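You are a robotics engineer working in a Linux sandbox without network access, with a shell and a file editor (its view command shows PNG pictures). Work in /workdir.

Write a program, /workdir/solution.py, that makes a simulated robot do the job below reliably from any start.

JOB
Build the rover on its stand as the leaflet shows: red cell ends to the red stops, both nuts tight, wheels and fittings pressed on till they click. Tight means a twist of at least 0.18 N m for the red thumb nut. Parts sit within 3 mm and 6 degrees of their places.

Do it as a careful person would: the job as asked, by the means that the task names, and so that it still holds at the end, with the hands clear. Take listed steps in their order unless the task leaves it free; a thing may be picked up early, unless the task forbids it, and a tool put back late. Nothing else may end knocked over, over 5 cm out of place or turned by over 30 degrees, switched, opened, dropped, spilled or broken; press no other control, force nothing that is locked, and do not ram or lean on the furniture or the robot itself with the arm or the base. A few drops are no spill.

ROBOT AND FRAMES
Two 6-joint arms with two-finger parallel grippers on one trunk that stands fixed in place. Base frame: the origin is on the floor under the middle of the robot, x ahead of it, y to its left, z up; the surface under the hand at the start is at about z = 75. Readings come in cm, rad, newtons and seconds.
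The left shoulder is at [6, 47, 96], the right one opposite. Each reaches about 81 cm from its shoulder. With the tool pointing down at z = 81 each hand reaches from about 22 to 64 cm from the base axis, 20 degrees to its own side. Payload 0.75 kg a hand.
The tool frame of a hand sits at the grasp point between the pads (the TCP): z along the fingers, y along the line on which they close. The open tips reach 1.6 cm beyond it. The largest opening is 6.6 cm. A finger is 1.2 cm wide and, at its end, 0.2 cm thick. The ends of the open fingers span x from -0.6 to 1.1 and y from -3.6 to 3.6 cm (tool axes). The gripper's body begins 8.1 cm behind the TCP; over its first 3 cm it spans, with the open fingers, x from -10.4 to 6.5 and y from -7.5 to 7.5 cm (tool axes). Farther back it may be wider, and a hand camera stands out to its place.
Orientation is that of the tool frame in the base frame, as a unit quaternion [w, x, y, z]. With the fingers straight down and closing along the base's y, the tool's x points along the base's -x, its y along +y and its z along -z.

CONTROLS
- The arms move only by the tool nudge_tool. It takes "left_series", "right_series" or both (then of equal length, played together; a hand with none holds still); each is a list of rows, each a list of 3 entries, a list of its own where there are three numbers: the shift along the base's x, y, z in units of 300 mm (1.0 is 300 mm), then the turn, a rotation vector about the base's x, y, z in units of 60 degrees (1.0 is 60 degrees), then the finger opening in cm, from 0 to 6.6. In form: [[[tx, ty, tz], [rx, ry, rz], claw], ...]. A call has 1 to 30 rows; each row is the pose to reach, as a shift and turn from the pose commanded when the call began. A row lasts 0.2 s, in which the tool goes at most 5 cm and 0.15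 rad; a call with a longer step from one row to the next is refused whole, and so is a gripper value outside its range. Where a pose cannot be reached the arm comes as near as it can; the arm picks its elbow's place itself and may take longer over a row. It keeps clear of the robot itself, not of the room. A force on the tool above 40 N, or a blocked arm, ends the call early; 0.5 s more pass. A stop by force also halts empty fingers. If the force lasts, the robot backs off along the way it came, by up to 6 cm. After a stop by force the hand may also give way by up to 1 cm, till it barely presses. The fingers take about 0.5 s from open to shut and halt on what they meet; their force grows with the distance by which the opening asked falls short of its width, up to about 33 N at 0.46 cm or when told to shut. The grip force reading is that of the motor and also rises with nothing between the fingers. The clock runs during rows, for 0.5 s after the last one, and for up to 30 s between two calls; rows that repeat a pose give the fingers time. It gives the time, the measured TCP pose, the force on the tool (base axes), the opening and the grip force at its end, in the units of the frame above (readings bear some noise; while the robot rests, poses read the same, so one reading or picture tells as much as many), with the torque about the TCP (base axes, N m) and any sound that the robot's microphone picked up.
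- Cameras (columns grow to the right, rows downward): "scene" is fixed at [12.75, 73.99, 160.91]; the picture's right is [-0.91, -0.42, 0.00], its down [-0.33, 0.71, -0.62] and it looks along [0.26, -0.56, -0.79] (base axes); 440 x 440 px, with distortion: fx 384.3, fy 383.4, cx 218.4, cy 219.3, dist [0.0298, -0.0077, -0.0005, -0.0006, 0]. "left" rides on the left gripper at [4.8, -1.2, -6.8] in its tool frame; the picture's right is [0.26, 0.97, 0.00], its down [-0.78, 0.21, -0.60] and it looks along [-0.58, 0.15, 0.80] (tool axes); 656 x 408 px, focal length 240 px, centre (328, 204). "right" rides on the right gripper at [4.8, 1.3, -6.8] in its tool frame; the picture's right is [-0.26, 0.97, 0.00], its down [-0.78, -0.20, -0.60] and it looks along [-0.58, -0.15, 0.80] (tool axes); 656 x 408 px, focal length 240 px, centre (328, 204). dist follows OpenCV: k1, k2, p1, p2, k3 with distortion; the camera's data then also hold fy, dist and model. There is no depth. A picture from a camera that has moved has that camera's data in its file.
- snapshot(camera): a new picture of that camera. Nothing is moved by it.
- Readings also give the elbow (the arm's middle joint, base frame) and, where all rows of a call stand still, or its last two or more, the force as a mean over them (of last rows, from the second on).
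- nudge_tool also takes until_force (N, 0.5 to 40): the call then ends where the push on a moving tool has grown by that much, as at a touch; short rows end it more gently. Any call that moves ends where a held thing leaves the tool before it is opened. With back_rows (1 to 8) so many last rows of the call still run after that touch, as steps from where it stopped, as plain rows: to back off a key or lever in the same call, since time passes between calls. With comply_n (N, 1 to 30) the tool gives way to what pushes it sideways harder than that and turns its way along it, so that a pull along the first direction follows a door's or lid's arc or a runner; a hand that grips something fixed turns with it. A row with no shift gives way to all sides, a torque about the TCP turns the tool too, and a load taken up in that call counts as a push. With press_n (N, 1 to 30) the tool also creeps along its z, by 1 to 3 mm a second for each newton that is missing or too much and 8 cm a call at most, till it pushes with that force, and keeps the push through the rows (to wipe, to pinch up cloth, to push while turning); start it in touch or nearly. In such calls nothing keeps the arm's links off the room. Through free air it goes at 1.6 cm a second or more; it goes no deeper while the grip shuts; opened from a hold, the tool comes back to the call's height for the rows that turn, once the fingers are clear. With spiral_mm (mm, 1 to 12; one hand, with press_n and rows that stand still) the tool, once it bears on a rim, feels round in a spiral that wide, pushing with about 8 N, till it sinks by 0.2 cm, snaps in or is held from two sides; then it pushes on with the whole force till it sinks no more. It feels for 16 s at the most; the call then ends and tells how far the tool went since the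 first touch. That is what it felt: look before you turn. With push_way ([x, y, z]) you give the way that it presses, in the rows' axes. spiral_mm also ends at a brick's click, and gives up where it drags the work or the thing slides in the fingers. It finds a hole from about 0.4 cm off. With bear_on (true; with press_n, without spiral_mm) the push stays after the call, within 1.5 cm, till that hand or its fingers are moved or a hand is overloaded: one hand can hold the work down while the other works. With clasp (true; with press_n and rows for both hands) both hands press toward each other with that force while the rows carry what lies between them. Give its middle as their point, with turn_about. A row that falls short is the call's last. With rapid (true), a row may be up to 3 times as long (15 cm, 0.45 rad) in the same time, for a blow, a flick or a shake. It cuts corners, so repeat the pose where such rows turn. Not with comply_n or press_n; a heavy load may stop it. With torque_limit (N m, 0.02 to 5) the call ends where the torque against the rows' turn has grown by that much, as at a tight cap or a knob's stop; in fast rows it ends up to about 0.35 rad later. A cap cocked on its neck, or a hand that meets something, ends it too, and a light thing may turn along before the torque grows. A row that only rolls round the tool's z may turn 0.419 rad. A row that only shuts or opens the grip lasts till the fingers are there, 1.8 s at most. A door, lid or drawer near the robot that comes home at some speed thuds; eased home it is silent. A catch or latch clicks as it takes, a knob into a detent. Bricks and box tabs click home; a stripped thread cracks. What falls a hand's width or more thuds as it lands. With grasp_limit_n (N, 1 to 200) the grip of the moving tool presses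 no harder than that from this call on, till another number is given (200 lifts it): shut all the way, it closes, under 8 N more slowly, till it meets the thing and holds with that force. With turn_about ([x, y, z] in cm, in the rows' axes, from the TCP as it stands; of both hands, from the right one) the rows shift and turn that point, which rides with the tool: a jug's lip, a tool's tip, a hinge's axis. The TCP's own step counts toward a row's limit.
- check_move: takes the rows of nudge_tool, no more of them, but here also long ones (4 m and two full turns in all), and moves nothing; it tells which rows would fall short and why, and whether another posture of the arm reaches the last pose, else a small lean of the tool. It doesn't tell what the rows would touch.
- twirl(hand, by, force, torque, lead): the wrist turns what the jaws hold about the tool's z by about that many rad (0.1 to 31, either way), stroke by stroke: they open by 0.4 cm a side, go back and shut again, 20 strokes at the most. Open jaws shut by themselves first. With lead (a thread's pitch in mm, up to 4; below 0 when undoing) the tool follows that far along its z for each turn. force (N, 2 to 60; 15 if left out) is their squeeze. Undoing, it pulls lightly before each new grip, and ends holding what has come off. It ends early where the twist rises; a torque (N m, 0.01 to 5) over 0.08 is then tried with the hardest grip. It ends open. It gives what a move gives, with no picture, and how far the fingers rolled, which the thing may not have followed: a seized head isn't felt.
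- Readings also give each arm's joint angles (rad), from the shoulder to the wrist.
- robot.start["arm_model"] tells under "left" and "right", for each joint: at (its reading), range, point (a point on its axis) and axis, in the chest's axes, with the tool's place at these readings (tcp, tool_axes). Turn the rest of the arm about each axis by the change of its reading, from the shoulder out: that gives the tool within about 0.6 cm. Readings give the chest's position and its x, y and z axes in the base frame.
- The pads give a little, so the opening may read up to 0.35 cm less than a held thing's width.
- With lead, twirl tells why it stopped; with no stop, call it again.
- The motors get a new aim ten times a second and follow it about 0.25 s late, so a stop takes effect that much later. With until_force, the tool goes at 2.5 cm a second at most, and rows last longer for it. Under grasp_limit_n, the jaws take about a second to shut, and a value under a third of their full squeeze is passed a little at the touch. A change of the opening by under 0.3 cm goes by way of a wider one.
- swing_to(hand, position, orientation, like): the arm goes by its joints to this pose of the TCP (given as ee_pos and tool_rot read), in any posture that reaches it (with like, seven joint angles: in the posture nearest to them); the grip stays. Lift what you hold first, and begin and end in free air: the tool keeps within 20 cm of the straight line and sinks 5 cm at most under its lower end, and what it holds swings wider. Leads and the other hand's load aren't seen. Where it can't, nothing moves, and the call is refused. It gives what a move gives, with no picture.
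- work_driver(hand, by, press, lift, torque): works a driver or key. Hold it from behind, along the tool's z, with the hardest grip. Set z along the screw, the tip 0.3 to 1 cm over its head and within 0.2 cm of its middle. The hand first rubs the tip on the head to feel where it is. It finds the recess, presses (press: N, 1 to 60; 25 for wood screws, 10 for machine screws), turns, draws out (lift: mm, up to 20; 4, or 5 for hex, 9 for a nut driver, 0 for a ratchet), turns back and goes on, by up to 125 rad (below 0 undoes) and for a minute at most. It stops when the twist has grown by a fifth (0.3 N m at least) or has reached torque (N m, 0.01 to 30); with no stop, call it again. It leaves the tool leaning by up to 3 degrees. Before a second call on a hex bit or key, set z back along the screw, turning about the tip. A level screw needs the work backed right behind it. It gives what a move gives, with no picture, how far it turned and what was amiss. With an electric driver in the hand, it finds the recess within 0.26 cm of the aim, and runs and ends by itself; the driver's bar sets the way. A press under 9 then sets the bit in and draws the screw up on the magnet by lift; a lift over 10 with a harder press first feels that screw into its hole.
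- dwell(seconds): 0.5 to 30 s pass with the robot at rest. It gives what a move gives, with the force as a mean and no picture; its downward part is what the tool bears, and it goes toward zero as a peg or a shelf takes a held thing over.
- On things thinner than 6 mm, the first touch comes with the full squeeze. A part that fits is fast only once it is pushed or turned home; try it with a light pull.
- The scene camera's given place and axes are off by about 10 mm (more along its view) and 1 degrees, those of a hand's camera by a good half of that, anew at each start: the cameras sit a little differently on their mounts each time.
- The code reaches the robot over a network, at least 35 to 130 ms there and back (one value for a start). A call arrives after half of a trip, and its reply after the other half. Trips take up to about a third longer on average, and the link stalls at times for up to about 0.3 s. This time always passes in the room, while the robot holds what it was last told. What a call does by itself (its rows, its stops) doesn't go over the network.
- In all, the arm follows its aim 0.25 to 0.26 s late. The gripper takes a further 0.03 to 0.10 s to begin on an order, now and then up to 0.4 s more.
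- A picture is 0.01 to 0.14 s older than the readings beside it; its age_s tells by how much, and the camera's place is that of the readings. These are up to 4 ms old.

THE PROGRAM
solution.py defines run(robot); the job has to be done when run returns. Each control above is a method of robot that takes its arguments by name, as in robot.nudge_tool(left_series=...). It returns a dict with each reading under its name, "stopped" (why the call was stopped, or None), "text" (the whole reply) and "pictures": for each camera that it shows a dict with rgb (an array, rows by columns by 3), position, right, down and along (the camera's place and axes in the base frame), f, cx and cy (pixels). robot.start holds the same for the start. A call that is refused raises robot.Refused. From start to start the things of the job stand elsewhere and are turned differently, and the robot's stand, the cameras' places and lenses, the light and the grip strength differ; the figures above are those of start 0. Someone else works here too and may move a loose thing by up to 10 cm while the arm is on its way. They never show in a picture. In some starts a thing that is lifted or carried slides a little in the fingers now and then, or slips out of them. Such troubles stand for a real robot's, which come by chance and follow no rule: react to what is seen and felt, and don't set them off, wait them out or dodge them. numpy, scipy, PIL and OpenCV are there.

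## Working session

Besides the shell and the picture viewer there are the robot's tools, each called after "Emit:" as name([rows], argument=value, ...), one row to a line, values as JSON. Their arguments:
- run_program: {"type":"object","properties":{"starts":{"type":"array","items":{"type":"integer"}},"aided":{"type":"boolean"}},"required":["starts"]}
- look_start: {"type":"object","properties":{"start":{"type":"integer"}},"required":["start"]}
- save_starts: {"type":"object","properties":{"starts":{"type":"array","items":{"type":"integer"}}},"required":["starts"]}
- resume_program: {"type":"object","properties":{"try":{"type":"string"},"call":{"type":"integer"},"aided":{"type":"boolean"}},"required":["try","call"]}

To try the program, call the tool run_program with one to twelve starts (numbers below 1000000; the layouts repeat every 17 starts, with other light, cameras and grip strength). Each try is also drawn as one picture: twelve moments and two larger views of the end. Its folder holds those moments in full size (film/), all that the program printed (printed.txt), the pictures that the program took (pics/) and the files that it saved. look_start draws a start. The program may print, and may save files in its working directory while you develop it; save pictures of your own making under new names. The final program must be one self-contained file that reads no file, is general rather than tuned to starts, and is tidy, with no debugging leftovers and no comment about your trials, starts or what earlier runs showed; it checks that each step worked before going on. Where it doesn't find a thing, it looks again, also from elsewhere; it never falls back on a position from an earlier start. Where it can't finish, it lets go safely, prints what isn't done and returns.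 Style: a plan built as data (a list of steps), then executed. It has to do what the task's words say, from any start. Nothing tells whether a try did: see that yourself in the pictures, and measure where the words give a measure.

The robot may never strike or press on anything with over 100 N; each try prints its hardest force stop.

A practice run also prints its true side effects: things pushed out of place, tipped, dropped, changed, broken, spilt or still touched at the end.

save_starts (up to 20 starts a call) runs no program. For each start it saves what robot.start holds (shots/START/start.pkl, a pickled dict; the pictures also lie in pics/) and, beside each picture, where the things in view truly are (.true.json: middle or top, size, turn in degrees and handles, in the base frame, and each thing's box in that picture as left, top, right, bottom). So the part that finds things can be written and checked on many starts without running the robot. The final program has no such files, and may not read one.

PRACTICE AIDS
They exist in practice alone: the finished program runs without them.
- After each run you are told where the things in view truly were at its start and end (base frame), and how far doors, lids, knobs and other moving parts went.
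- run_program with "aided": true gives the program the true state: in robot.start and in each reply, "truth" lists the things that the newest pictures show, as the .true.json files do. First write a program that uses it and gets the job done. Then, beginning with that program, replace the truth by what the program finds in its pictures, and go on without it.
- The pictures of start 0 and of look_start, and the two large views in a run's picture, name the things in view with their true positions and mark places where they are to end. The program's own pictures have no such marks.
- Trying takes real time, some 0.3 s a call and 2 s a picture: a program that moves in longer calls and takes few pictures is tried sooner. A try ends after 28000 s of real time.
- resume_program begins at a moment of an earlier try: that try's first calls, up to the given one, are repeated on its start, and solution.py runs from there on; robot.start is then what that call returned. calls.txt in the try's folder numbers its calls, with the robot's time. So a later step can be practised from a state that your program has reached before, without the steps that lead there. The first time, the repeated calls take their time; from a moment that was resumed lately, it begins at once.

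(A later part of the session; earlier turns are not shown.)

```bash
cd /workdir; cat src/e_world.py
```

```text
# ---------------------------------------------------------------- what is known, and how well

def lever(offset):
    """Turns a step about one point into the same step about the point that lies offset from it."""
    x, y, z = offset
    out = np.eye(6)
    out[:3, 3:] = [[0, z, -y], [-z, 0, x], [y, -x, 0]]
    return out


def both(axes):
    return np.kron(np.eye(2), axes[:3, :3])


class Filter:
    """A Kalman filter over the errors of all frames: the arms, their cameras and the things."""

    def __init__(self):
        self.covariance, self.frames = np.zeros((0, 0)), []

    def enrol(self, frame, covariance):
        old = len(self.covariance)
        self.covariance = np.pad(self.covariance, (0, len(covariance)))
        self.covariance[old:, old:] = covariance
        self.frames.append(frame)
        return slice(old, len(self.covariance))

    def rewrite(self, slot, slopes, noise):
        """Makes the errors in a slot a linear function of the present errors, plus noise."""
        rows = slopes @ self.covariance
        own = rows @ slopes.T + noise
        self.covariance[slot], self.covariance[:, slot] = rows, rows.T
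        self.covariance[slot, slot] = own

    def correct(self, slopes, information, pull):
        shared = self.covariance @ slopes.T
        gain = shared @ np.linalg.inv(np.eye(len(slopes)) + information @ slopes @ shared)
        self.covariance -= gain @ information @ shared.T
        self.covariance = (self.covariance + self.covariance.T) / 2
        change = gain @ pull
        for frame in self.frames:
            frame.adjust(change[frame.slot])


class Frame:
    """An estimated pose that rides on a parent frame, or stands in the room if it has none."""

    def __init__(self, estimator, parent, local, covariance):
        self.filter, self.parent, self.local = estimator, parent, local
        self.slot = estimator.enrol(self, covariance)

    @property
    def pose(self):
        return self.local if self.parent is None else self.parent.pose @ self.local

    def adjust(self, change):
        self.local = moved(self.local, change)

    def slopes(self, about):
        """The frame's step about a point, for unit errors in the filter."""
        if self.parent is None:
            out, axes = np.zeros((6, len(self.filter.covariance))), np.eye(4)
        else:
            out, axes = self.parent.slopes(about), self.parent.pose
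        out[:, self.slot] += lever(about - self.pose[:3, 3]) @ both(axes)
        return out

    def doubt(self, other, about=None):
        """Slopes and covariance of this frame's step as seen from another."""
        about = self.pose[:3, 3] if about is None else about
        slopes = self.slopes(about) - (0 if other is None else other.slopes(about))
        return slopes, slopes @ self.filter.covariance @ slopes.T

    def attach(self, parent, noise):
        """Lets the frame ride on another from now on; the noise is in base axes."""
        outer = np.eye(4) if parent is None else parent.pose
        axes = both(outer).T
        self.filter.rewrite(self.slot, axes @ self.doubt(parent)[0], axes @ noise @ axes.T)
        self.parent, self.local = parent, inv(outer) @ self.pose

    def loosen(self, noise):
        """Lets the frame have moved by some amount, given in base axes."""
        axes = np.eye(6) if self.parent is None else both(self.parent.pose).T
        self.filter.covariance[self.slot, self.slot] += axes @ noise @ axes.T

    def reset(self, parent, local, covariance):
        self.parent, self.local = parent, local
        self.filter.rewrite(self.slot, np.zeros((6, len(self.filter.covariance))), covariance)

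    def measure(self, other, found, guess, covariance, floor):
        """Takes in a fit, made from a guess with that covariance, whose own error is at least floor."""
        pull = found.information @ step_between(self.pose, found.pose) + np.linalg.solve(covariance, step_between(guess, found.pose))
        damping = np.linalg.inv(np.eye(6) + found.information @ floor)
        self.filter.correct(self.doubt(other)[0], damping @ found.information, damping @ pull)

    def confine(self, where, covariance):
        """Takes in that the frame's parent holds it near some pose."""
        self.measure(self.parent, Fit(where, information=np.linalg.inv(covariance)), where, covariance, 0 * covariance)


class ToolFrame(Frame):
    """The true pose of a tool: its reading, corrected for the joints' offsets and a small local error."""

    OFFSETS, WOBBLE = np.eye(6) * (1.7 * DEG) ** 2, spread(0.08, 0.25)

    def __init__(self, estimator, linkage):
        self.filter, self.linkage, self.parent = estimator, linkage, None
        self.offsets, self.wobble, self.joints, self.read, self.local = np.zeros(6), np.zeros(6), None, None, None
        self.slot = estimator.enrol(self, np.kron(np.diag([1, 0]), self.OFFSETS) + np.kron(np.diag([0, 1]), self.WOBBLE))

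    def take(self, joints, place):
        if self.joints is not None:
            travel = np.abs(joints - self.joints).max()
            kept = np.exp(-travel / 0.5 - 0.02 * (travel > 0.0025))
            slopes = np.zeros((6, len(self.filter.covariance)))
            slot = slice(self.slot.start + 6, self.slot.stop)
            slopes[:, slot] = kept * np.eye(6)
            self.filter.rewrite(slot, slopes, (1 - kept ** 2) * self.WOBBLE)
            self.wobble = kept * self.wobble
        self.read = pose(place, self.linkage.tool(joints)[:3, :3])
        exact = self.linkage.joints(self.read)
        self.joints = exact if np.abs(exact - joints).max() < 0.01 else joints
        self.adjust(np.zeros(12))

    def adjust(self, change):
        self.offsets, self.wobble = self.offsets + change[:6], self.wobble + change[6:]
        if self.joints is not None:
            bent = self.linkage.tool(self.joints + self.offsets) @ inv(self.linkage.tool(self.joints))
            self.local = moved(bent @ self.read, self.wobble)

    def joints_for(self, tools):
        """The joint readings at which the tool truly has some poses."""
        tools = np.array(tools)
        tools[..., :3, 3] -= self.wobble[:3]
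        tools[..., :3, :3] = turn(-self.wobble[3:]) @ tools[..., :3, :3]
        return self.linkage.joints(tools) - self.offsets

    def pose_at(self, joints):
        return moved(self.linkage.tool(joints + self.offsets), self.wobble)

    def slopes(self, about):
        out = np.zeros((6, len(self.filter.covariance)))
        out[:, self.slot] = lever(about - self.local[:3, 3]) @ np.c_[self.linkage.jacobian(self.joints + self.offsets), np.eye(6)]
        return out


class Thing(Frame):
    def __init__(self, estimator, kind):
        super().__init__(estimator, None, np.eye(4), np.eye(6))
        self.kind, self.credit, self.seen_in, self.taken, self.fitted = kind, 0.0, None, False, False

    @property
    def middle(self):
        return carry(self.pose, self.kind.middle)

    def solids(self):
        return placed(self.kind.solids, self.pose)

    def spin(self, toward):
        """Turns the frame as near to some pose as the thing's symmetry allows."""
        own = inv(self.pose) @ toward
        angle = np.arctan2(own[1, 0] - own[0, 1], own[0, 0] + own[1, 1])
        self.local = self.local @ rot_z(angle if self.kind.round else PI * round(angle / PI))

    def might_be(self, where, seen_from):
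        offset = carry(where, self.kind.middle) - self.middle
        covariance = self.doubt(seen_from, self.middle)[1][:3, :3] + 0.4 ** 2 * np.eye(3)
        axes = [2] if self.kind.round else [0, 1, 2]
        alike = (np.abs if self.kind is STAND else np.array)((where[:3, axes] * self.pose[:3, axes]).sum(0))
        return offset @ np.linalg.solve(covariance, offset) < 16 and alike.min() > 0.9


class Candidate:
    """A fit of some kind of thing in one view."""

    def __init__(self, quality, found, guess, covariance, camera):
        self.quality, self.found, self.guess, self.covariance, self.camera = quality, found, guess, covariance, camera

    def seen_from(self, camera):
        """Fit, guess and covariance for a newer estimate of the camera's pose."""
        since = camera @ inv(self.camera)
        axes, old = both(since), self.found
        found = Fit(since @ old.pose, old.score, old.count, axes @ old.information @ axes.T)
        return found, since @ self.guess, axes @ self.covariance @ axes.T


def camera_of(picture):
    axes = np.array([picture[name] for name in ("right", "down", "along")]).T
    return pose(picture["position"], Rotation.from_matrix(axes).as_matrix())


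class Eye:
    """A hand's tool frame and the camera that rides on it."""

    MOUNT = spread([0.35, 0.3, 0.6], 0.45)

    def __init__(self, estimator, side, reply):
        self.side, self.linkage = side, Linkage(side)
        self.tool = ToolFrame(estimator, self.linkage)
        self.take(reply)
        self.mount = inv(self.tool.read) @ camera_of(reply["pictures"][side])
        self.lens = Frame(estimator, self.tool, self.mount, self.MOUNT)
        self.greys, self.calibrations = [], 0

    def take(self, reply):
        self.tool.take(np.delete(reply[self.side + "_joint angles"], 2), reply[self.side + "_ee_pos"])
        self.gap = reply[self.side + "_finger_gap"]

    def aim(self, view):
        """Gives a view the newest estimate of where it was taken from."""
        view.camera = self.lens.pose
        view.blockers = placed(fingers(self.gap) + knuckles(self.gap), self.tool.pose)

    def view(self, picture):
        read = camera_of(picture) @ inv(self.mount)
        self.tool.take(self.linkage.joints(read), read[:3, 3])
        pixels = picture["rgb"][::4, ::4].reshape(-1, 3).astype(float)
        pale = pixels[(pixels.max(1) > 70) & (pixels.min(1) > 0.65 * pixels.max(1))]
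        if len(pale) > 500 and len(self.greys) < 12:
            self.greys.append(np.median(pale, 0))
        view = View(picture, self.lens.pose, GREY / np.median(self.greys or [GREY], 0))
        self.aim(view)
        view.block(view.blockers)
        return view

    def calibrate(self, view):
        """Finds the camera's place on the hand from the outline of the fingers."""
        view.camera, view.blockers = self.lens.pose, []
        tool = self.tool.pose
        covariance = 1.5 * self.tool.doubt(self.lens)[1] + spread(0.03, 0.1)
        ends = fingers(self.gap, (TIP[2], -2.2))
        guesses = [moved(tool, np.linalg.cholesky(covariance) @ offset)
                   for offset in np.random.default_rng(0).normal(size=(4, 6)) * [[0], [.7], [.7], [.7]]]
        found, guess = max(((fit([view], ends, guess, covariance, rounds=4, riders=fingers(self.gap, (-2.2, -6))), guess)
                            for guess in guesses), key=lambda pair: pair[0].score)
        if found.score > 0.62:
            self.tool.measure(self.lens, found, guess, covariance, spread([0.04, 0.03, 0.08], 0.4))
        self.aim(view)
        view.block(view.blockers)
        return found.score


def sight_errors(camera, kind, where, quality):
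    """The least error of a thing's pose as found in one picture."""
    middle = carry(where, kind.middle)
    way = middle - camera[:3, 3]
    across = 0.3 * norm(way) / 240 / min(quality, 1) ** 2.5
    floor = spread(across, 1.5 * across / kind.size / DEG)
    floor[:3, :3] += np.outer(way, way) * (across / kind.size) ** 2
    arm = lever(where[:3, 3] - middle)
    return arm @ floor @ arm.T


class World:
    """The things that were found, and how pictures bear on them."""

    def __init__(self):
        self.filter, self.things, self.hints = Filter(), [], []

    def of(self, kind):
        return [thing for thing in self.things if thing.kind is kind]

    def riders(self, base):
        """The parts that are fitted on a thing, or on one another upon it."""
        direct = [thing for thing in self.things if thing.parent is base]
        return direct + [rider for thing in direct for rider in self.riders(thing)]

    def in_front(self, view, middle, size, without=(), seen_in=None):
        """The solids of the things that may hide a ball; with seen_in, only of things seen in that view."""
        eye, out = view.camera[:3, 3], []
        way, distance = unit(middle - eye), norm(middle - eye)
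        for thing in self.things:
            offset = thing.middle - eye
            along = offset @ way
            if thing not in without and seen_in in (None, thing.seen_in) and along - thing.kind.size < distance + size \
                    and norm(offset - along * way) < thing.kind.size + size * max(along, 0) / distance + 0.5:
                out += thing.solids()
        return out

    def observe(self, eye, view, thing, slack=None, least=0.62):
        """Measures a thing where it is believed to be: True if seen, False if not there, None if out of sight."""
        eye.aim(view)
        kind, where = thing.kind, thing.pose
        if (thing.middle - view.camera[:3, 3]) @ view.camera[:3, 2] < 1:
            return None
        riders = self.riders(thing) if kind is not STAND else []
        load = [solid for rider in riders for solid in placed(rider.kind.solids, inv(where) @ rider.pose)]
        others = self.in_front(view, thing.middle, kind.size, [thing, *riders])
        share = filling(view, kind, where, others)[1]
        covariance = 3 * thing.doubt(eye.lens)[1] + spread(0.04, 0.4) + (0 if slack is None else slack)
        sideways = view.camera[:3, :2].T @ thing.doubt(eye.lens, thing.middle)[1][:3, :3] @ view.camera[:3, :2]
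        if share < 0.15 or np.sqrt(np.trace(sideways)) > 0.05 * norm(thing.middle - view.camera[:3, 3]):
            return None
        found = fit([view], kind.solids + load, where, covariance, others)
        quality = found.score * filling(view, kind, found.pose, others + placed(load, found.pose))[0] / kind.clarity
        self.last = found, quality, share
        if found.count < 25 or quality < least:
            return False if share > 0.5 else None
        if slack is not None:
            thing.loosen(slack)
        thing.measure(eye.lens, found, where, covariance, sight_errors(view.camera, kind, where, quality * share ** 0.3))
        thing.credit, thing.seen_in = thing.credit + quality * share, view
        return True

    def check_ends(self, eye, view, thing):
        """Turns a thing end for end if the picture suits that better."""
        eye.aim(view)
        kind, covariance = thing.kind, spread(0.25, 3)
        others, found = self.in_front(view, thing.middle, kind.size, [thing]), []
        for guess in [thing.pose] + kind.twins(thing.pose):
            result = fit([view], kind.solids, guess, covariance, others)
            quality = result.score * filling(view, kind, result.pose, others)[0] / kind.clarity
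            found.append(Candidate(quality, result, guess, covariance, view.camera))
        if found[-1].quality > found[0].quality + 0.04:
            self.adopt(eye, view, thing, found[-1], True)

    def candidates(self, eye, view, kind, rests, wanted, without=None):
        """Fits of a kind of thing that lies somewhere in view, the best first."""
        eye.aim(view)
        out, camera = [], view.camera[:3, 3]
        taken = view.cover([s for thing in self.things if thing.seen_in is view for s in thing.solids()])
        for rest in rests:
            guesses = scan(view, kind, rest, wanted, taken, 2 + kind.count)
            for guess in guesses + [other for guess in guesses[:kind.count + 1] for other in kind.twins(guess)]:
                middle = carry(guess, kind.middle)
                others = self.in_front(view, middle, kind.size, [without], view)
                if filling(view, kind, guess, others)[1] < 0.4:
                    continue
                own = eye.lens.doubt(None, middle)[1]
                way = (middle - camera) / (camera[2] - middle[2]) * np.sqrt(own[2, 2] + 0.3)
                covariance = spread(0.3 + 0.03 * kind.size, (2.5, 2.5, 7))
                covariance[:3, :3] += np.outer(way, way)
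                covariance[3:5, 3:5] += own[3:5, 3:5]
                arm = lever(guess[:3, 3] - middle)
                covariance = arm @ covariance @ arm.T
                for depth in (0, -1.2, 1.2) if norm(way) * kind.size > 8 else (0,):
                    start = pose(depth * way) @ guess
                    found = fit([view], kind.solids, start, covariance, others, rounds=4, tries=2500)
                    fill, share = filling(view, kind, found.pose, others)
                    if found.count >= 20 and share > (0.5 if kind.size > 8 else 0.65):
                        quality = found.score * fill / kind.clarity * min(1, 0.5 + 0.7 * share)
                        out.append(Candidate(quality, found, start, covariance, view.camera))
        return sorted(out, key=lambda candidate: -candidate.quality)

    def overlapping(self, kind, where):
        """The known things that fill some of the room which such a thing would take."""
        apart = [norm(thing.middle - carry(where, kind.middle)) for thing in self.things]
        return [thing for thing, distance in zip(self.things, apart) if distance < 1.7 or distance < thing.kind.size + kind.size
                and (thing.kind.hull.distance(carry(inv(thing.pose) @ where, kind.coarse)) < 0.3).mean() > 0.3]

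    def adopt(self, eye, view, thing, candidate, afresh):
        """Measures a thing by a candidate; afresh forgets all but that it lies on the table or on a tray."""
        eye.aim(view)
        found, guess, covariance = candidate.seen_from(view.camera)
        kind = thing.kind
        if afresh:
            height, lean = kind.flatness
            rest = max(kind.rests, key=lambda rest: rest[2, :3] @ guess[2, :3])
            level = pose(carry(found.pose, kind.middle), turn_onto(found.pose[:3, :3] @ rest[2, :3], UP) @ found.pose[:3, :3])
            level[2, 3] = TABLE + kind.raised + carry(rest, kind.middle)[2]
            thing.reset(None, level @ pose(-kind.middle), spread((20, 20, height), (lean, lean, 40)))
            thing.credit = 0
        elif kind.round or kind is STAND:
            thing.spin(found.pose)
        floor = sight_errors(view.camera, kind, found.pose, 0.85 * candidate.quality)
        thing.measure(eye.lens, found, guess, covariance, floor)
        thing.credit, thing.seen_in = thing.credit + candidate.quality, view

    def discover(self, eye, view, kind, rests):
        """Takes in the things of a kind that a view shows and that weren't yet seen in it."""
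        for candidate in self.candidates(eye, view, kind, rests, lambda cells: cells[:, 0] > 0):
            eye.aim(view)
            where = candidate.seen_from(view.camera)[0].pose
            rivals = self.overlapping(kind, where)
            if any(rival.seen_in is view for rival in rivals):
                continue
            if candidate.quality < 0.76:
                if candidate.quality > 0.4:
                    self.hints.append((candidate.quality, kind, where))
                continue
            same = [thing for thing in self.of(kind) if thing.seen_in is not view and thing.might_be(where, eye.lens)]
            if len(same) == 1:
                self.adopt(eye, view, same[0], candidate, False)
            elif not same and all(rival.credit < candidate.quality * (3 if rival.kind is kind else 1) for rival in rivals):
                self.things = [thing for thing in self.things if thing not in rivals] + [Thing(self.filter, kind)]
                self.adopt(eye, view, self.things[-1], candidate, True)
```

```bash
cd /workdir; cat src/f_arm.py src/g_planner.py
```

```text
# ---------------------------------------------------------------- moving an arm

class Trouble(Exception):
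    """Something didn't go as planned; the step may be tried anew."""


class Arm(Eye):
    """Moves by joint readings. Friction leaves each joint behind its command, so the rows lead by that much."""

    PLAY = np.array([4.6, 3.0, 6.8, 2.0, 2.2, 4.5]) / 1000
    PLAY_PER_CM = np.array([0, 0.17, 0, 0, 0, 0]) / 1000
    SAG = np.array([0, 19.0, 8.4, 0.5, 2.0, -1.3]) / 1000
    SCATTER = np.array([2.0, 2.0, 3.0, 2.5, 3.0, 3.0]) / 1000
    STIFFNESS = np.array([170, 190, 175, 50, 50, 15.0])

    def __init__(self, robot, estimator, side):
        self.robot = robot
        super().__init__(estimator, side, robot.start)
        self.claw, self.held, self.grip, self.heard = WIDEST, None, None, ""
        self.sag = self.SAG.copy()
        self.lose_command()

    @property
    def joints(self):
        return self.tool.joints

    @property
    def pose(self):
        return self.tool.pose

    def take(self, reply):
        super().take(reply)
        self.force = np.array(reply[self.side + "_contact_force"])

    def lose_command(self):
        """Guesses the commanded joints after a call that left them unknown."""
        self.command, self.sag_doubt = self.joints - self.sag, np.full(6, 0.012 ** 2)

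    def call(self, control, **arguments):
        reply = getattr(self.robot, control)(**arguments)
        self.take(reply)
        self.heard += " " + str(reply.get("heard") or "")
        return reply

    def send(self, commands, **options):
        """Leads the commanded joints through some postures; tells why the arm stopped early, if it did."""
        tools = [self.linkage.tool(self.command)]
        for command in commands:
            tools += list(between(tools[-1], self.linkage.tool(command), 4.9, 0.147))
        while len(tools) > 1:
            rows = []
            for tool in tools[1:31]:
                step = step_between(tools[0], tool)
                if norm(step[3:]) > 2.8:
                    break
                rows.append([(step[:3] / 30).tolist(), (step[3:] * 3 / PI).tolist(), float(self.claw)])
            stopped = self.call("nudge_tool", **{self.side + "_series": rows}, **options)["stopped"]
            if stopped:
                self.lose_command()
                return stopped
            tools = tools[len(rows):]
        self.command = commands[-1]
        return None

    def play(self, posture):
        tool = self.linkage.tool(posture)
        return self.PLAY + self.PLAY_PER_CM * norm((tool[:3, 3] - 12 * tool[:3, 2] - self.linkage.shoulder)[:2])

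    def follow(self, path, push=None, **options):
        """Goes through postures, one a row. With push (N for each row, base axes) it is taken to end in touch."""
        lead, last, commands, before = np.zeros(6), self.joints, [], self.joints
        for k, posture in enumerate(path):
            moving = np.abs(posture - last) > 0.0009
            lead, last = np.where(moving, np.sign(posture - last), lead), np.where(moving, posture, last)
            extra = 0 if push is None else self.linkage.jacobian(posture)[:3].T @ push[k] / 100 / self.STIFFNESS
            commands.append(posture - self.sag + lead * self.play(posture) + extra)
        stopped = self.send(commands + commands[-1:], **options)
        self.sag_doubt = self.sag_doubt + (0.02 * np.abs(self.joints - before).max()) ** 2 + 0.0009 ** 2
        if not stopped and push is None:
            off = self.joints - path[-1]
            off += (lead == 0) * np.sign(off) * self.play(path[-1])
            gain = ((lead != 0) | (np.abs(self.joints - before) > 0.004)) / (1 + self.SCATTER ** 2 / self.sag_doubt)
            self.sag, self.sag_doubt = self.sag + gain * off, (1 - gain) * self.sag_doubt
        return stopped

    def postures(self, tools):
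        path = self.tool.joints_for(tools)
        if (path < LOWEST).any() or (path > HIGHEST).any() or (path[:, 2] + self.tool.offsets[2] < CRANK + 0.05).any() \
                or np.abs(np.diff(np.r_[[self.joints], path], axis=0)).max() > 1:
            raise Trouble("a pose is out of reach")
        return path

    def line(self, *targets, stride=1.5):
        """Goes straight to poses through free air."""
        tools = [self.pose]
        for target in targets:
            tools += list(between(tools[-1], target, stride, 0.1))
        self.free(self.postures(tools[1:]))

    def free(self, path):
        stopped = self.follow(path)
        if stopped:
            raise Trouble(f"the {self.side} arm stopped: {stopped}")

    def bear(self, target, force=(0, 0, 0), stride=0.3):
        """Goes straight to a pose where it may touch something, then adds a push in small steps."""
        path = self.postures(between(self.pose, target, stride, 0.05))
        count = int(np.ceil(norm(force) / 3))
        pushes = [np.zeros(3)] * len(path) + [np.array(force) * (k + 1) / count for k in range(count)]
        stopped = self.follow(np.concatenate([path, *[path[-1:]] * count]), pushes)
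        if stopped:
            raise Trouble(f"the {self.side} arm stopped: {stopped}")

    def miss(self, target, point=TIP):
        return carry(target, point) - carry(self.pose, point)

    def settle(self, target, tolerance, along=None, point=TIP):
        """Corrects the pose till a point of the hand is near its aim; along one direction it may be farther off."""
        for attempt in range(12):
            miss = self.miss(target, point)
            if along is not None:
                miss -= 0.7 * along * (miss @ along)
            if norm(miss) < tolerance * (1 + attempt / 12) and norm(step_between(self.pose, target)[3:]) < 0.7 * DEG:
                return
            self.line(target)

    def jaws(self, opening, **options):
        self.claw = float(np.clip(opening, 0, WIDEST))
        self.send([self.command], **options)

    def relax(self):
        """Takes the command back to where the arm is, so that it no longer pushes."""
        self.send([self.joints - self.sag])

    def snapshot(self):
        return self.view(self.robot.snapshot(camera=self.side)["pictures"][self.side])


# ---------------------------------------------------------------- grips, and room for the hand

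X, Y, Z = np.eye(3)
SPINS = np.array([rot_z(k * PI / 12) for k in range(24)])


@functools.cache
def hand_shape(gap):
    solids = fingers(gap) + knuckles(gap) + HAND_BODY
    return np.array([s.planes for s in solids]), np.concatenate([s.corners for s in solids])


def clearance(tool, gap, points):
    """How far some points are from the fingers and from the rest of the hand."""
    local = (points - tool[:3, 3]) @ tool[:3, :3]
    local = local[(np.abs(local[:, :2]) < (13, 10)).all(1) & (local[:, 2] < 3.5) & (local[:, 2] > -26)]
    planes = hand_shape(round(gap, 1))[0]
    distance = (local @ planes[..., :3].reshape(-1, 3).T + planes[..., 3].ravel()).reshape(-1, len(planes), 6).max(2)
    return distance[:, :2].min(initial=2), distance[:, 2:].min(initial=2.5)


def headroom(tools, gap):
    """How high the fingers and the rest of the hand are over the table."""
    heights = tools[..., 2, :3] @ hand_shape(round(gap, 1))[1].T + tools[..., 2, 3:] - TABLE
    return heights[..., :16].min(-1), heights[..., 16:].min(-1)


def crowding(finger_room, body_room):
    cost = 2 * ramp(finger_room, 0.35, 0) ** 2 + 2 * ramp(body_room, 2.2, 0.6) ** 2
    return np.where((finger_room > 0) & (body_room > 0.6), cost, np.inf)


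class Grip:
    """A way to hold a thing: the tool's pose in the thing's frame, the thing's width there and the opening before."""

    def __init__(self, tool, width, opening, cost):
        self.tool, self.width, self.opening, self.cost = tool, width, opening, cost


def grips(point, closing, approach, width, depth, leans=(0, 15, -15, 30, -30), room=0.6, cost=0.0, tip=TIP):
    """Grips whose tips pass a point by some depth, leaning about the line on which they close."""
    out = []
    for lean, sign in itertools.product(leans, SIGNS):
        y, z = sign * np.array(closing, float), turn(np.array(closing) * lean * DEG) @ approach
        tool = pose(point + depth * z, np.array([np.cross(y, z), y, z]).T) @ pose(-tip)
        out.append(Grip(tool, width, min(width + 2 * room, WIDEST), cost + (lean / 40) ** 2))
    return out


WIDE = (0, 15, -15, 30, -30, 42, -42)
GRIPS = {
    CHASSIS: [g for s in SIGNS for g in grips((6.2 * s, 0, 1.35), X, -Z, 3.3, 0, (0, 15, -15), 0.3)],
    MOTOR: grips((0, 0, 2.6), Y, X, 2.44, 0.5, WIDE, 0.45) + grips((0, 0, 2.6), Y, Z, 2.44, 0.5, (45, -45), cost=1)[:2]
    + grips((0, 0, 3.6), Y, -Z, 2.5, 0.5, (45,), cost=1),
    CELL: grips((0, 0, 3.25), Y, X, 1.8, 0.4, WIDE, 0.5) + grips((0, 0, 3.6), Y, -Z, 1.8, 0.4, (45,), cost=1),
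    BUMPER: grips((0.15, 0, 1.95), Y, -Z, 3.16, 0, WIDE + (52, -52)),
    DECK: [g for a in range(0, 180, 30) for g in grips((2.4, 0, 1.5), rot_z(a * DEG)[:3, 0], -Z, 2.56, 0.3)],
    NUT: grips((0, 0, 1.0), Y, -Z, 2.55, 0.3, (0, 12, -12, 24, -24, 40, -40), tip=TIP * Z),
    SENSOR: grips((-0.54, 0, 2.15), Y, -Z, 4.5, 0.55, (0, 20, -20, 35, -35, 45, -45, 55, -55, 70, -70, 90, -90, 135, -135)),
    BOARD: [g for x in (0, -1.5, 1.5) for g in grips((x, 0, 1.19), Y, -Z, 4.8, 0.45, WIDE, cost=abs(x) / 2)],
    ANTENNA: grips((0, 0, 2.7), Y, -Z, 1.16, 0.4, WIDE + (55, -55, 70, -70), 0.8),
    LIDAR: grips((0, 0, 2.0), Y, -Z, 4.76, 0.45, WIDE + (50, -50)),
    WHEEL: grips((0, 0, 2.3), Y, X, 5.88, 0.6, WIDE + (55, -55, 90, -90)),
}


def hand_poses(arm, kind, where, obstacles, way=None):
    """For each grip on a thing at some pose, the least cost of holding it there, and the tool's pose for that."""
    spins, out = SPINS if kind.round else SPINS[:1], []
    for grip in GRIPS[kind]:
        tools = where @ spins @ grip.tool
        back = tools.copy()
        back[:, :3, 3] -= 3.5 * (tools[:, :3, 2] if way is None else way)
        costs = strain(arm.tool.joints_for(tools)) + 0.3 * strain(arm.tool.joints_for(back)) + grip.cost / 2
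        costs += 2.5 * (1 + tools[:, 2, 2]) + crowding(*headroom(tools, grip.opening))
        best = np.inf, None
        for k in np.argsort(costs):
            if costs[k] >= best[0]:
                break
            room = np.minimum(clearance(tools[k], grip.opening, obstacles), clearance(back[k], grip.opening, obstacles))
            if costs[k] + crowding(*room) < best[0]:
                best = costs[k] + crowding(*room), tools[k]
        out.append(best)
    return np.array([cost for cost, _ in out]), [tool for _, tool in out]


def joint_way(arm, postures):
    """Rows along straight lines of the joints, from the present posture through some others."""
    path = [arm.joints]
    for posture in postures:
        start = path[-1]
        tools = [arm.linkage.tool(start + (posture - start) * share) for share in np.linspace(0, 1, 7)]
        steps = np.array([step_between(a, b) for a, b in zip(tools, tools[1:])])
        count = int(6 * max(np.linalg.norm(steps[:, :3], axis=1).max() / 4.2, np.linalg.norm(steps[:, 3:], axis=1).max() / 0.13)) + 1
        path += [start + (posture - start) * (k + 1) / count for k in range(count)]
    return np.array(path[1:-1] + [path[-1] + (path[-2] - path[-1]) * share for share in (0.4, 0.1, 0)])


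def way_room(arm, path, obstacles, tree):
    """For each posture on a path, how far the hand and what it holds stay from everything else."""
    rooms = []
    for posture in path:
        tool = arm.tool.pose_at(posture)
        room = min(*clearance(tool, max(arm.gap, arm.claw), obstacles), *headroom(tool, WIDEST))
        if arm.held is not None:
            load = carry(tool @ arm.held.local, arm.held.kind.coarse)
            room = min(room, load[:, 2].min() - TABLE - 0.8, tree.query(load, distance_upper_bound=2.5)[0].min() - 0.4)
        rooms.append(room)
    return np.array(rooms)


def plan_way(arm, target, obstacles):
    """A path of postures to a tool pose that keeps clear of some points, over them if need be."""
    goal, tree, best = arm.tool.joints_for(target), cKDTree(obstacles), (-np.inf, None)
    needed = min(1.9, *way_room(arm, [arm.joints, goal], obstacles, tree) - 0.1)
    inward = unit((arm.linkage.shoulder - (target[:3, 3] + arm.pose[:3, 3]) / 2) * [1, 1, 0])
    for rise, pull in ((0, 0), (2, 0), (5, 0), (9, 0), (5, 6), (13, 6), (9, 13), (16, 13)):
        level = max(target[2, 3], arm.pose[2, 3]) + rise
        vias = []
        for end in (arm.pose, target) if rise else ():
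            for extra in (0, 2, 4, 7, 10):
                via = arm.tool.joints_for(pose((pull + extra) * inward + (level - end[2, 3]) * UP) @ end)
                if np.isfinite(strain(via)):
                    vias.append(via)
                    break
        path = joint_way(arm, vias + [goal])
        fine = np.concatenate([path, (path + np.r_[[arm.joints], path[:-1]]) / 2])
        room = way_room(arm, fine, obstacles, tree).min()
        if room >= needed:
            return path
        best = max(best, (room, path), key=lambda entry: entry[0])
    if best[0] < min(needed, 0.5):
        raise Trouble("no clear way for the hand")
    return best[1]
```

```bash
cd /workdir; cat src/h_skills.py src/i_plan.py
```

```text
# ---------------------------------------------------------------- looking, taking and setting down

PARKED = {"left": pose((30, 52, 104)) @ DOWN, "right": pose((30, -48, 104)) @ DOWN}

# Places (x, y), headings and leans from which each hand looks the table over.
SURVEY = {"left": ((41, 46, 0, -8), (33, 62, 0, -8), (31, 30, -10, -8), (45, 27, -15, 0), (33, 10, -20, -8)),
          "right": ((44, -4, 25, -5), (42, -16, 10, -8), (31, -14, 10, -8), (53, -22, 10, 12))}


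class Workshop:
    """Both arms and the world: finds things, takes them and carries them."""

    def __init__(self, robot):
        self.robot, self.world = robot, World()
        self.arms = {side: Arm(robot, self.world.filter, side) for side in ("left", "right")}
        self.spots = []

    def obstacles(self, near=None, without=None):
        """Points on all that isn't held; close together around some place."""
        out = [np.array([(63.5 + 0.25 * z, y, TABLE + z) for z in range(0, 30) for y in range(12, 60)], float)]
        for thing in self.world.things:
            if thing is not without and all(thing is not arm.held for arm in self.arms.values()):
                out.append(carry(thing.pose, thing.kind.coarse))
                if near is not None and norm(thing.middle - near) < thing.kind.size + 7:
                    fine = carry(thing.pose, thing.kind.fine)
                    out.append(fine[np.linalg.norm(fine - near, axis=1) < 7])
        return np.concatenate(out)

    def travel(self, arm, target, opening=None):
        """Takes a hand to a pose by a clear way, after getting the other one out of the way."""
        for other in self.arms.values():
            if other is not arm and min(norm((other.pose - end)[:2, 3]) for end in (target, arm.pose)) < 36 \
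                    and norm((other.pose - PARKED[other.side])[:3, 3]) > 5:
                other.free(plan_way(other, PARKED[other.side], self.obstacles()))
        path = plan_way(arm, target, self.obstacles())
        arm.claw = arm.claw if opening is None else opening
        arm.free(path)

    def look(self, arm, *first):
        """Takes a picture and measures some things in it; returns it with what came of each."""
        view = arm.snapshot()
        if arm.held is None and arm.gap > 6.4 and arm.calibrations < 5:
            arm.calibrations += arm.calibrate(view) > 0.62
        return view, *[self.world.observe(arm, view, thing) for thing in first]

    def view_from(self, arm, point, distance, slant=10, swing=0):
        """A reachable tool pose from which the camera has a point in its free middle field."""
        away = point - arm.linkage.shoulder
        for lean in range(slant, 70, 6):
            tool = rot_z(np.arctan2(away[1], away[0]) + swing * DEG) @ rot_y((16 - lean) * DEG) @ DOWN
            sight = tool[:3, :3] @ unit([-0.3, -0.13 * arm.linkage.sign, 1])
            tool[:3, 3] = point - distance * sight - tool[:3, :3] @ arm.lens.local[:3, 3]
            if strain(arm.tool.joints_for(tool)) < 2:
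                return tool
        return None

    def sweep(self, arm, tool, kinds, every_rest=False):
        """Looks from a pose: measures the known things and seeks some kinds."""
        self.travel(arm, self.within_reach(arm, tool), WIDEST)
        view = self.look(arm)[0]
        for kind in sorted(KIT, key=lambda kind: (kind.count > 1 and arm.side == "right" and not self.linked(), KIT.index(kind))):
            unseen = [thing for thing in self.world.of(kind) if not self.world.observe(arm, view, thing)]
            if kind.count > 1 and arm.side == "right" and not self.linked():
                continue
            if kind in kinds or any(exposure(view, kind, thing.pose)[2] > 0.5 for thing in unseen):
                self.world.discover(arm, view, kind, range(len(kind.rests) if every_rest else 1))

    def linked(self):
        """Whether it is known how the two arms stand to each other."""
        left, right = self.arms.values()
        return np.trace(right.tool.doubt(left.tool, np.array([45, 0, TABLE]))[1][:2, :2]) < 1.0

    def lacking(self, credit=0.0):
        return [kind for kind in KIT if sum(thing.credit > credit for thing in self.world.of(kind)) < kind.count]

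    def survey(self):
        """Finds the whole kit."""
        left, right = self.arms.values()
        for arm, views in SURVEY.items():
            arm = self.arms[arm]
            for stand in self.world.of(STAND)[:1] * (arm is right):
                for distance in (30, 36, 42):
                    tool = self.view_from(arm, stand.middle, distance, 30)
                    if tool is not None and not self.linked():
                        self.sweep(arm, tool, [])
            for x, y, yaw, lean in views:
                self.sweep(arm, pose((x, y, 98)) @ rot_z(yaw * DEG) @ rot_y(-lean * DEG) @ DOWN, self.lacking(1.6))
        for kind in self.lacking():
            self.seek(kind)
        for kind in KIT:
            for thing in sorted(self.world.of(kind), key=lambda thing: -thing.credit)[kind.count:]:
                self.world.things.remove(thing)

    def look_at(self, point, distance, slant=10, swing=0):
        """The nearest free arm that can look at a point, and the tool's pose for that."""
        for arm in sorted(self.arms.values(), key=lambda arm: norm(arm.linkage.shoulder - point)):
            tool = self.view_from(arm, point, distance, slant, swing)
            if tool is not None and arm.held is None and min(*clearance(tool, WIDEST, self.obstacles()), *headroom(tool, WIDEST)) > 1.9:
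                return arm, tool
        return None

    def seek(self, kind):
        """Looks for missing things: closely where a picture hinted at one, then all over the table."""
        hints = sorted((hint for hint in self.world.hints if hint[1] is kind), key=lambda hint: -hint[0])
        places = []
        for _, _, where in hints:
            middle = carry(where, kind.middle)
            if not self.world.overlapping(kind, where) and all(norm(middle - place) > 5 for place in places):
                places.append(middle)
        views = [(place, 19 + kind.size, 25, 0) for place in places[:4]]
        views += [(np.array([x, y, TABLE]), 28, 20, swing) for swing in (0, 40) for x in (58, 36)
                  for y in ((-30, -12, 6, 24, 42, 60, 76) if x > 40 else (76, 60, 42, 24, 6, -12, -30))]
        for view in views:
            found = self.look_at(*view) if kind in self.lacking() else None
            if found:
                self.sweep(*found, [kind], True)

    def relocate(self, arm, view, thing):
        """Seeks a thing near where it was, lying in any way; tells if it was found."""
        kind, was = thing.kind, thing.middle
        for other in self.world.things:
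            if other is not thing and other.seen_in is not view and norm(other.middle - was) < 22:
                self.world.observe(arm, view, other)
        found = self.world.candidates(arm, view, kind, range(len(kind.rests)),
                                      lambda cells: np.linalg.norm((cells - was)[:, :2], axis=1) < 16, thing)
        for candidate in found:
            if candidate.quality > 0.76 and not any(other.seen_in is view for other in self.world.overlapping(kind, candidate.found.pose)):
                self.world.adopt(arm, view, thing, candidate, True)
                return True
        return False

    def recover(self, thing):
        """Finds a thing that isn't where it was, looking from several places."""
        was = thing.middle * [1, 1, 0] + TABLE * UP
        for distance, slant, swing in ((27, 10, 0), (24, 25, 50), (24, 25, -50), (34, 15, 0), (18, 10, 0)):
            found = self.look_at(was, distance, slant, swing)
            if found:
                self.travel(*found, WIDEST)
                if self.relocate(found[0], self.look(found[0])[0], thing):
                    return
        raise Trouble(f"the {thing.kind.name} isn't to be found")

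    def costs(self, kind, where, without, way=None):
        """Costs and tool poses, for each arm and grip, of holding a thing at some pose."""
        middle = carry(where, kind.middle)
        obstacles = self.obstacles(middle, without)
        obstacles = obstacles[np.linalg.norm(obstacles - middle, axis=1) < 30]
        found = [hand_poses(arm, kind, where, obstacles, way) for arm in self.arms.values()]
        return np.concatenate([costs for costs, _ in found]), [tool for _, tools in found for tool in tools]

    def resting_places(self, thing):
        """Poses in which a thing could be set down: where it is, or where others lay."""
        kind, obstacles, out = thing.kind, self.obstacles(without=thing), []
        level = [rest for rest in kind.rests if rest[2, :3] @ thing.pose[2, :3] > 0.9 or rest is kind.rests[0]]
        for spot in self.spots:
            for rest, k in itertools.product(level, range(1 if kind.round and abs(level[0][2, 2]) > 0.9 else 12)):
                where = pose(spot) @ rot_z(k * PI / 6) @ pose(-carry(rest, kind.middle) * [1, 1, 0]) @ rest
                near = obstacles[np.linalg.norm(obstacles - spot, axis=1) < kind.size + 4]
                if not len(near) or kind.hull.distance(carry(inv(where), near)).min() > 1.0:
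                    out.append(where)
        return out

    def route(self, thing, goal_costs):
        """The first leg of the cheapest way to a goal: arm, grip, tool pose, and where to set the thing down, if at all."""
        kind = thing.kind
        costs, tools = self.costs(kind, thing.pose, thing)
        total, relay = costs + goal_costs, None
        if total.min() > 6:
            places = self.resting_places(thing)
            tables = [self.costs(kind, where, thing) for where in places]
            if places:
                table = np.array([entry[0] for entry in tables])
                onward = (table + goal_costs).min(1)
                onward = np.minimum(onward, (table + (table + onward[:, None]).min(0) + 4).min(1))
                sums = costs + table + onward[:, None] + 2
                if sums.min() < total.min():
                    place = sums.min(1).argmin()
                    total, relay = sums[place], places[place]
        if np.isinf(total.min()):
            raise Trouble(f"no grip takes the {kind.name} to its place")
        k, count = total.argmin(), len(GRIPS[kind])
        return list(self.arms.values())[k // count], GRIPS[kind][k % count], tools[k], relay

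    def take(self, thing, arm, grip, tool):
        """Grips and lifts a thing; tells False if a closer look shows that it lies otherwise than planned for."""
        kind, planned = thing.kind, thing.pose
        for back, opening in ((7, WIDEST), (kind.size / 3 + 1.8, max(grip.opening, min(WIDEST, grip.width + 2.5)))):
            aim = self.grip_pose(thing, grip, tool) @ shift(z=-back)
            if back == 7:
                self.travel(arm, self.within_reach(arm, aim), opening)
            else:
                arm.claw = opening
                arm.line(self.within_reach(arm, aim))
            view, seen = self.look(arm, thing)
            if back == 7 and seen:
                self.world.check_ends(arm, view, thing)
            if not seen and not self.relocate(arm, view, thing):
                self.recover(thing)
                return False
            axes = [2] if kind.round else [0, 1, 2]
            if norm(carry(planned, kind.middle) - thing.middle) > 2.5 or (planned[:3, axes] * thing.pose[:3, axes]).sum(0).min() < 0.985:
                return False
        aim = self.grip_pose(thing, grip, tool)
        arm.claw = grip.opening
        near = aim @ shift(z=-min(back, 2.0))
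        arm.line(near)
        arm.settle(near, 0.12, aim[:3, 2])
        arm.line(aim, stride=0.7)
        arm.settle(aim, 0.14)
        self.note_spot(thing)
        arm.jaws(0)
        if abs(arm.gap - grip.width + 0.12) > 0.45:
            arm.jaws(grip.opening)
            arm.line(aim @ shift(z=-4))
            thing.loosen(spread(0.5, 8))
            raise Trouble(f"the fingers missed the {kind.name}")
        thing.attach(arm.tool, spread(0.15, 3))
        arm.held, arm.grip, thing.fitted = thing, grip, False
        arm.line(self.within_reach(arm, shift(z=3.5) @ arm.pose))
        return True

    @staticmethod
    def grip_pose(thing, grip, like):
        """The tool's pose for a grip, turned about a round thing's axis so as to be like another pose."""
        if not thing.kind.round:
            return thing.pose @ grip.tool
        return nearest_spin(thing.pose, like @ inv(grip.tool)) @ grip.tool

    @staticmethod
    def within_reach(arm, tool):
        """A pose, drawn toward the shoulder as far as the arm needs."""
        inward = unit((arm.linkage.shoulder - tool[:3, 3]) * [1, 1, 0])
        for _ in range(12):
            if arm.tool.joints_for(tool)[2] + arm.tool.offsets[2] > CRANK + 0.22:
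                break
            tool = pose(0.4 * inward) @ tool
        return tool

    def note_spot(self, thing):
        """Remembers flat places that become free."""
        if thing.kind in (CHASSIS, MOTOR, CELL) and not thing.taken:
            for x in (-5, 0, 5) if thing.kind is CHASSIS else (0,):
                spot = carry(thing.pose, thing.kind.middle + x * X)
                self.spots.append(np.r_[spot[:2], TABLE + 0.4])
        thing.taken = True

    def check_hold(self, arm, *others):
        """Measures the held thing anew, as it may have slid, and other things with it."""
        thing = arm.held
        if arm.gap < arm.grip.width * 0.5 - 0.2:
            raise Trouble(f"the {thing.kind.name} slipped out")
        view = self.look(arm)[0]
        seen = [self.world.observe(arm, view, other, least=0.48) for other in others]
        if not any(self.world.observe(arm, view, thing, spread(*slack), 0.42) for slack in ((0.05, 1), (0.3, 7))):
            raise Trouble(f"the {thing.kind.name} isn't seen in the fingers")
        return view, *seen

    def in_sight(self, arm, tool, thing):
        """What share of a thing the camera would show from a tool pose, past the hand and its load."""
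        lens = Lens(tool @ arm.lens.local, middle=(328, 204), shape=(408, 656))
        lens.blockers = placed(fingers(arm.gap) + knuckles(arm.gap), tool)
        load = [] if arm.held is None else placed(arm.held.kind.solids, tool @ arm.held.local)
        return exposure(lens, thing.kind, thing.pose, load)[2] * np.isfinite(strain(arm.tool.joints_for(tool)))

    def peek(self, arm, over, base):
        """Measures a thing that the load would hide from a pose by looking past the load; tells if that was needed."""
        if self.in_sight(arm, over, base) > 0.2:
            return False
        obstacles = self.obstacles()
        tree, options = cKDTree(obstacles), []
        for aside, k in itertools.product((7, 11, 15, 19), range(8)):
            tool = pose(aside * rot_z(k * PI / 4)[:3, 0] + 3 * UP) @ over
            if way_room(arm, [arm.tool.joints_for(tool)], obstacles, tree)[0] > 1.5:
                options.append((min(self.in_sight(arm, tool, base), 0.8) - 0.015 * aside, tool))
        if options:
            self.travel(arm, max(options, key=lambda option: option[0])[1])
        if not options or not self.check_hold(arm, base)[1]:
            raise Trouble(f"the {base.kind.name} isn't seen")
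        return True

    def let_go(self, arm, parent=None):
        """Opens the fingers and draws the hand back."""
        thing = arm.held
        arm.jaws(arm.grip.opening)
        thing.attach(parent, spread(0.1, 2))
        arm.held = None
        arm.line(self.within_reach(arm, arm.pose @ shift(z=-4.5)))

    def set_down(self, arm, where):
        thing = arm.held
        tool = hand_poses(arm, thing.kind, where, self.obstacles(carry(where, thing.kind.middle)))[1][GRIPS[thing.kind].index(arm.grip)]
        self.travel(arm, self.within_reach(arm, shift(z=3) @ tool))
        self.check_hold(arm)
        aim = self.hand_for(arm, where, tool)
        arm.line(shift(z=1.2) @ aim)
        arm.line(shift(z=-0.25) @ self.hand_for(arm, where, tool), stride=0.4)
        self.let_go(arm)

    @staticmethod
    def hand_for(arm, where, like):
        """The tool's pose that gives the held thing some pose."""
        thing = arm.held
        return (nearest_spin(where, like @ thing.local) if thing.kind.round else where) @ inv(thing.local)


# ---------------------------------------------------------------- building

class Seat:
    """A step of the leaflet: a kind of part, what it sits on and where, how deep and which way it goes in, and how it holds."""

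    def __init__(self, name, kind, base, where, depth, hold, way=-Z):
        self.name, self.kind, self.base, self.where = name, kind, base, where
        self.depth, self.hold, self.way = depth, hold, way
        self.point = kind.pivot if kind in (MOTOR, CELL) else np.zeros(3)


def across(x, y, z, side):
    """A pose whose z axis points to one side of the rover."""
    return shift(x, y, z) @ rot_x(-side * PI / 2)


CORNERS = {"front left": (1, 1), "front right": (1, -1), "rear left": (-1, 1), "rear right": (-1, -1)}
PLAN = [
    Seat("chassis", CHASSIS, STAND, np.eye(4), 0.9, "lies"),
    *[Seat(f"{name} motor", MOTOR, CHASSIS, across(6.2 * a, 0.36 * b, 1.64, b), 1.7, "lies") for name, (a, b) in CORNERS.items()],
    Seat("front cell", CELL, CHASSIS, across(2, -3.25, 1.31, 1), 1.5, "lies"),
    Seat("rear cell", CELL, CHASSIS, across(-2, 3.25, 1.31, -1), 1.5, "lies"),
    Seat("bumper", BUMPER, CHASSIS, shift(10.5, 0, 0.4), 1.1, "snaps"),
    Seat("deck", DECK, CHASSIS, shift(z=2.95), 1.05, "lies"),
    Seat("left nut", NUT, DECK, shift(0, 4.7, 0.3), 0.75, "screws"),
    Seat("right nut", NUT, DECK, shift(0, -4.7, 0.3), 0.75, "screws"),
    Seat("sensor", SENSOR, DECK, shift(8.1, 0, 0.48), 0.72, "snaps"),
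    Seat("board", BOARD, DECK, shift(-5.42, 0, 0.38), 0.7, "snaps"),
    Seat("antenna", ANTENNA, DECK, shift(-8.27, 4.5, 0.45), 1.0, "snaps"),
    Seat("scanner", LIDAR, DECK, shift(2.4, 0, 1.89), 0.95, "snaps"),
    *[Seat(f"{name} wheel", WHEEL, CHASSIS, across(6.2 * a, 5.85 * b, 1.64, b), 1.25, "snaps", -b * Y)
      for name, (a, b) in CORNERS.items()],
]

# Where to try next, across the way in, when a part stands on the rim of its seat.
PECKS = [(0, 0), (0, 0), (0.12, 0), (-0.12, 0), (0, 0.12), (0, -0.12), (0.14, 0.14), (-0.14, -0.14), (0.14, -0.14), (-0.14, 0.14)]


class Builder(Workshop):
    """Fits the parts."""

    def goal(self, seat):
        base = self.world.of(seat.base)[0].pose
        return base @ seat.where, base[:3, :3] @ seat.way

    def goal_costs(self, seat, thing):
        where, way = self.goal(seat)
        return self.costs(seat.kind, where, thing, way)

    def choose(self, seat):
        loose = [thing for thing in self.world.of(seat.kind) if not thing.fitted]
        if not loose:
            raise Trouble(f"no {seat.kind.name} was found")
        return min(loose, key=lambda thing: norm(thing.middle - self.arms["left"].linkage.shoulder))

    def fetch(self, seat, thing):
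        """Gets a thing into a hand that can fit it, setting it down and taking it anew where need be."""
        for _ in range(8):
            arm, grip, tool, relay = self.route(thing, self.goal_costs(seat, thing)[0])
            if self.take(thing, arm, grip, tool):
                if relay is None:
                    return arm
                self.set_down(arm, relay)
        raise Trouble(f"the {seat.kind.name} couldn't be taken")

    def misfit(self, seat, thing):
        """How far a thing is short of its seat, how far beside it, and by what angle it is turned."""
        where, way = self.goal(seat)
        where = nearest_spin(where, thing.pose) if seat.kind.round else where
        offset = carry(where, seat.point) - carry(thing.pose, seat.point)
        return offset @ way, norm(offset - way * (offset @ way)), norm(step_between(where, thing.pose)[3:])

    def short_of(self, arm, seat, distance, peck=(0, 0)):
        """The tool's pose at which the held thing is some distance short of its seat."""
        where, way = self.goal(seat)
        first = self.world.of(seat.base)[0].pose[:3, 0]
        return pose(peck[0] * first + peck[1] * np.cross(way, first) - distance * way) @ self.hand_for(arm, where, arm.pose)

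    def approach(self, arm, seat):
        """Carries the held thing to near its seat; tells if the load hides the rover from there."""
        base = self.world.of(seat.base)[0]
        where, way = self.goal(seat)
        tool = hand_poses(arm, seat.kind, where, self.obstacles(carry(where, seat.kind.middle)), way)[1][GRIPS[seat.kind].index(arm.grip)]
        if tool is None:
            raise Trouble("the hand has no room at the seat")
        hidden = self.peek(arm, pose(-(seat.depth + 1.2) * way) @ tool, base)
        where, way = self.goal(seat)
        self.travel(arm, self.within_reach(arm, pose(-(seat.depth + 2.8) * way) @ self.hand_for(arm, where, tool)))
        if not self.check_hold(arm, base)[1] and not hidden:
            raise Trouble(f"the {seat.base.name} isn't seen")
        arm.line(self.short_of(arm, seat, seat.depth + 1.0), stride=0.8)
        self.check_hold(arm, base)

    def enter(self, arm, seat, peck, end):
        """Leads the held thing into its seat by short steps, till some distance is left; tells if it went in."""
        thing, base, way = arm.held, self.world.of(seat.base)[0], self.goal(seat)[1]
        arm.line(self.short_of(arm, seat, seat.depth + 0.3, peck), stride=0.6)
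        self.check_hold(arm, base)
        arm.settle(self.short_of(arm, seat, seat.depth + 0.25, peck), 0.05, way, carry(thing.local, seat.point))
        count = int(np.ceil((seat.depth - end) / 0.5))
        for left in np.linspace(seat.depth, end, count + 1)[1:]:
            arm.bear(self.short_of(arm, seat, left, peck))
            self.check_hold(arm, base)
            short, _, angle = self.misfit(seat, thing)
            if "snap" not in arm.heard and (short > left + 0.27 or angle > 4 * DEG):
                arm.line(pose((short - seat.depth - 0.5) * way) @ arm.pose, stride=0.5)
                self.check_hold(arm, base)
                return False
        return True

    def press_home(self, arm, seat):
        """Presses harder by small steps till the part clicks."""
        home, way = self.short_of(arm, seat, 0), self.goal(seat)[1]
        for beyond in np.arange(0.1, 1.6, 0.12):
            if "snap" in arm.heard or arm.miss(home) @ way < -0.35:
                break
            arm.bear(pose(beyond * way) @ home)
        return "snap" in arm.heard

    def mount(self, seat):
        thing, base = self.choose(seat), self.world.of(seat.base)[0]
        arm = self.fetch(seat, thing)
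        self.approach(arm, seat)
        arm.heard = ""
        if not any(self.enter(arm, seat, peck, 0.1) for peck in PECKS):
            raise Trouble(f"the {seat.name} doesn't go in")
        if seat.hold == "snaps":
            self.press_home(arm, seat)
        else:
            arm.bear(self.short_of(arm, seat, -0.1))
        arm.relax()
        self.let_go(arm, base)
        self.look(arm, base, thing)
        where = self.goal(seat)[0]
        short, aside, angle = self.misfit(seat, thing)
        if abs(short) < 0.22 and aside < 0.25 and angle < 4 * DEG:
            thing.confine(nearest_spin(where, thing.pose) if seat.kind.round else where, spread((0.06, 0.06, 0.03), 0.5))
        thing.fitted = True
```

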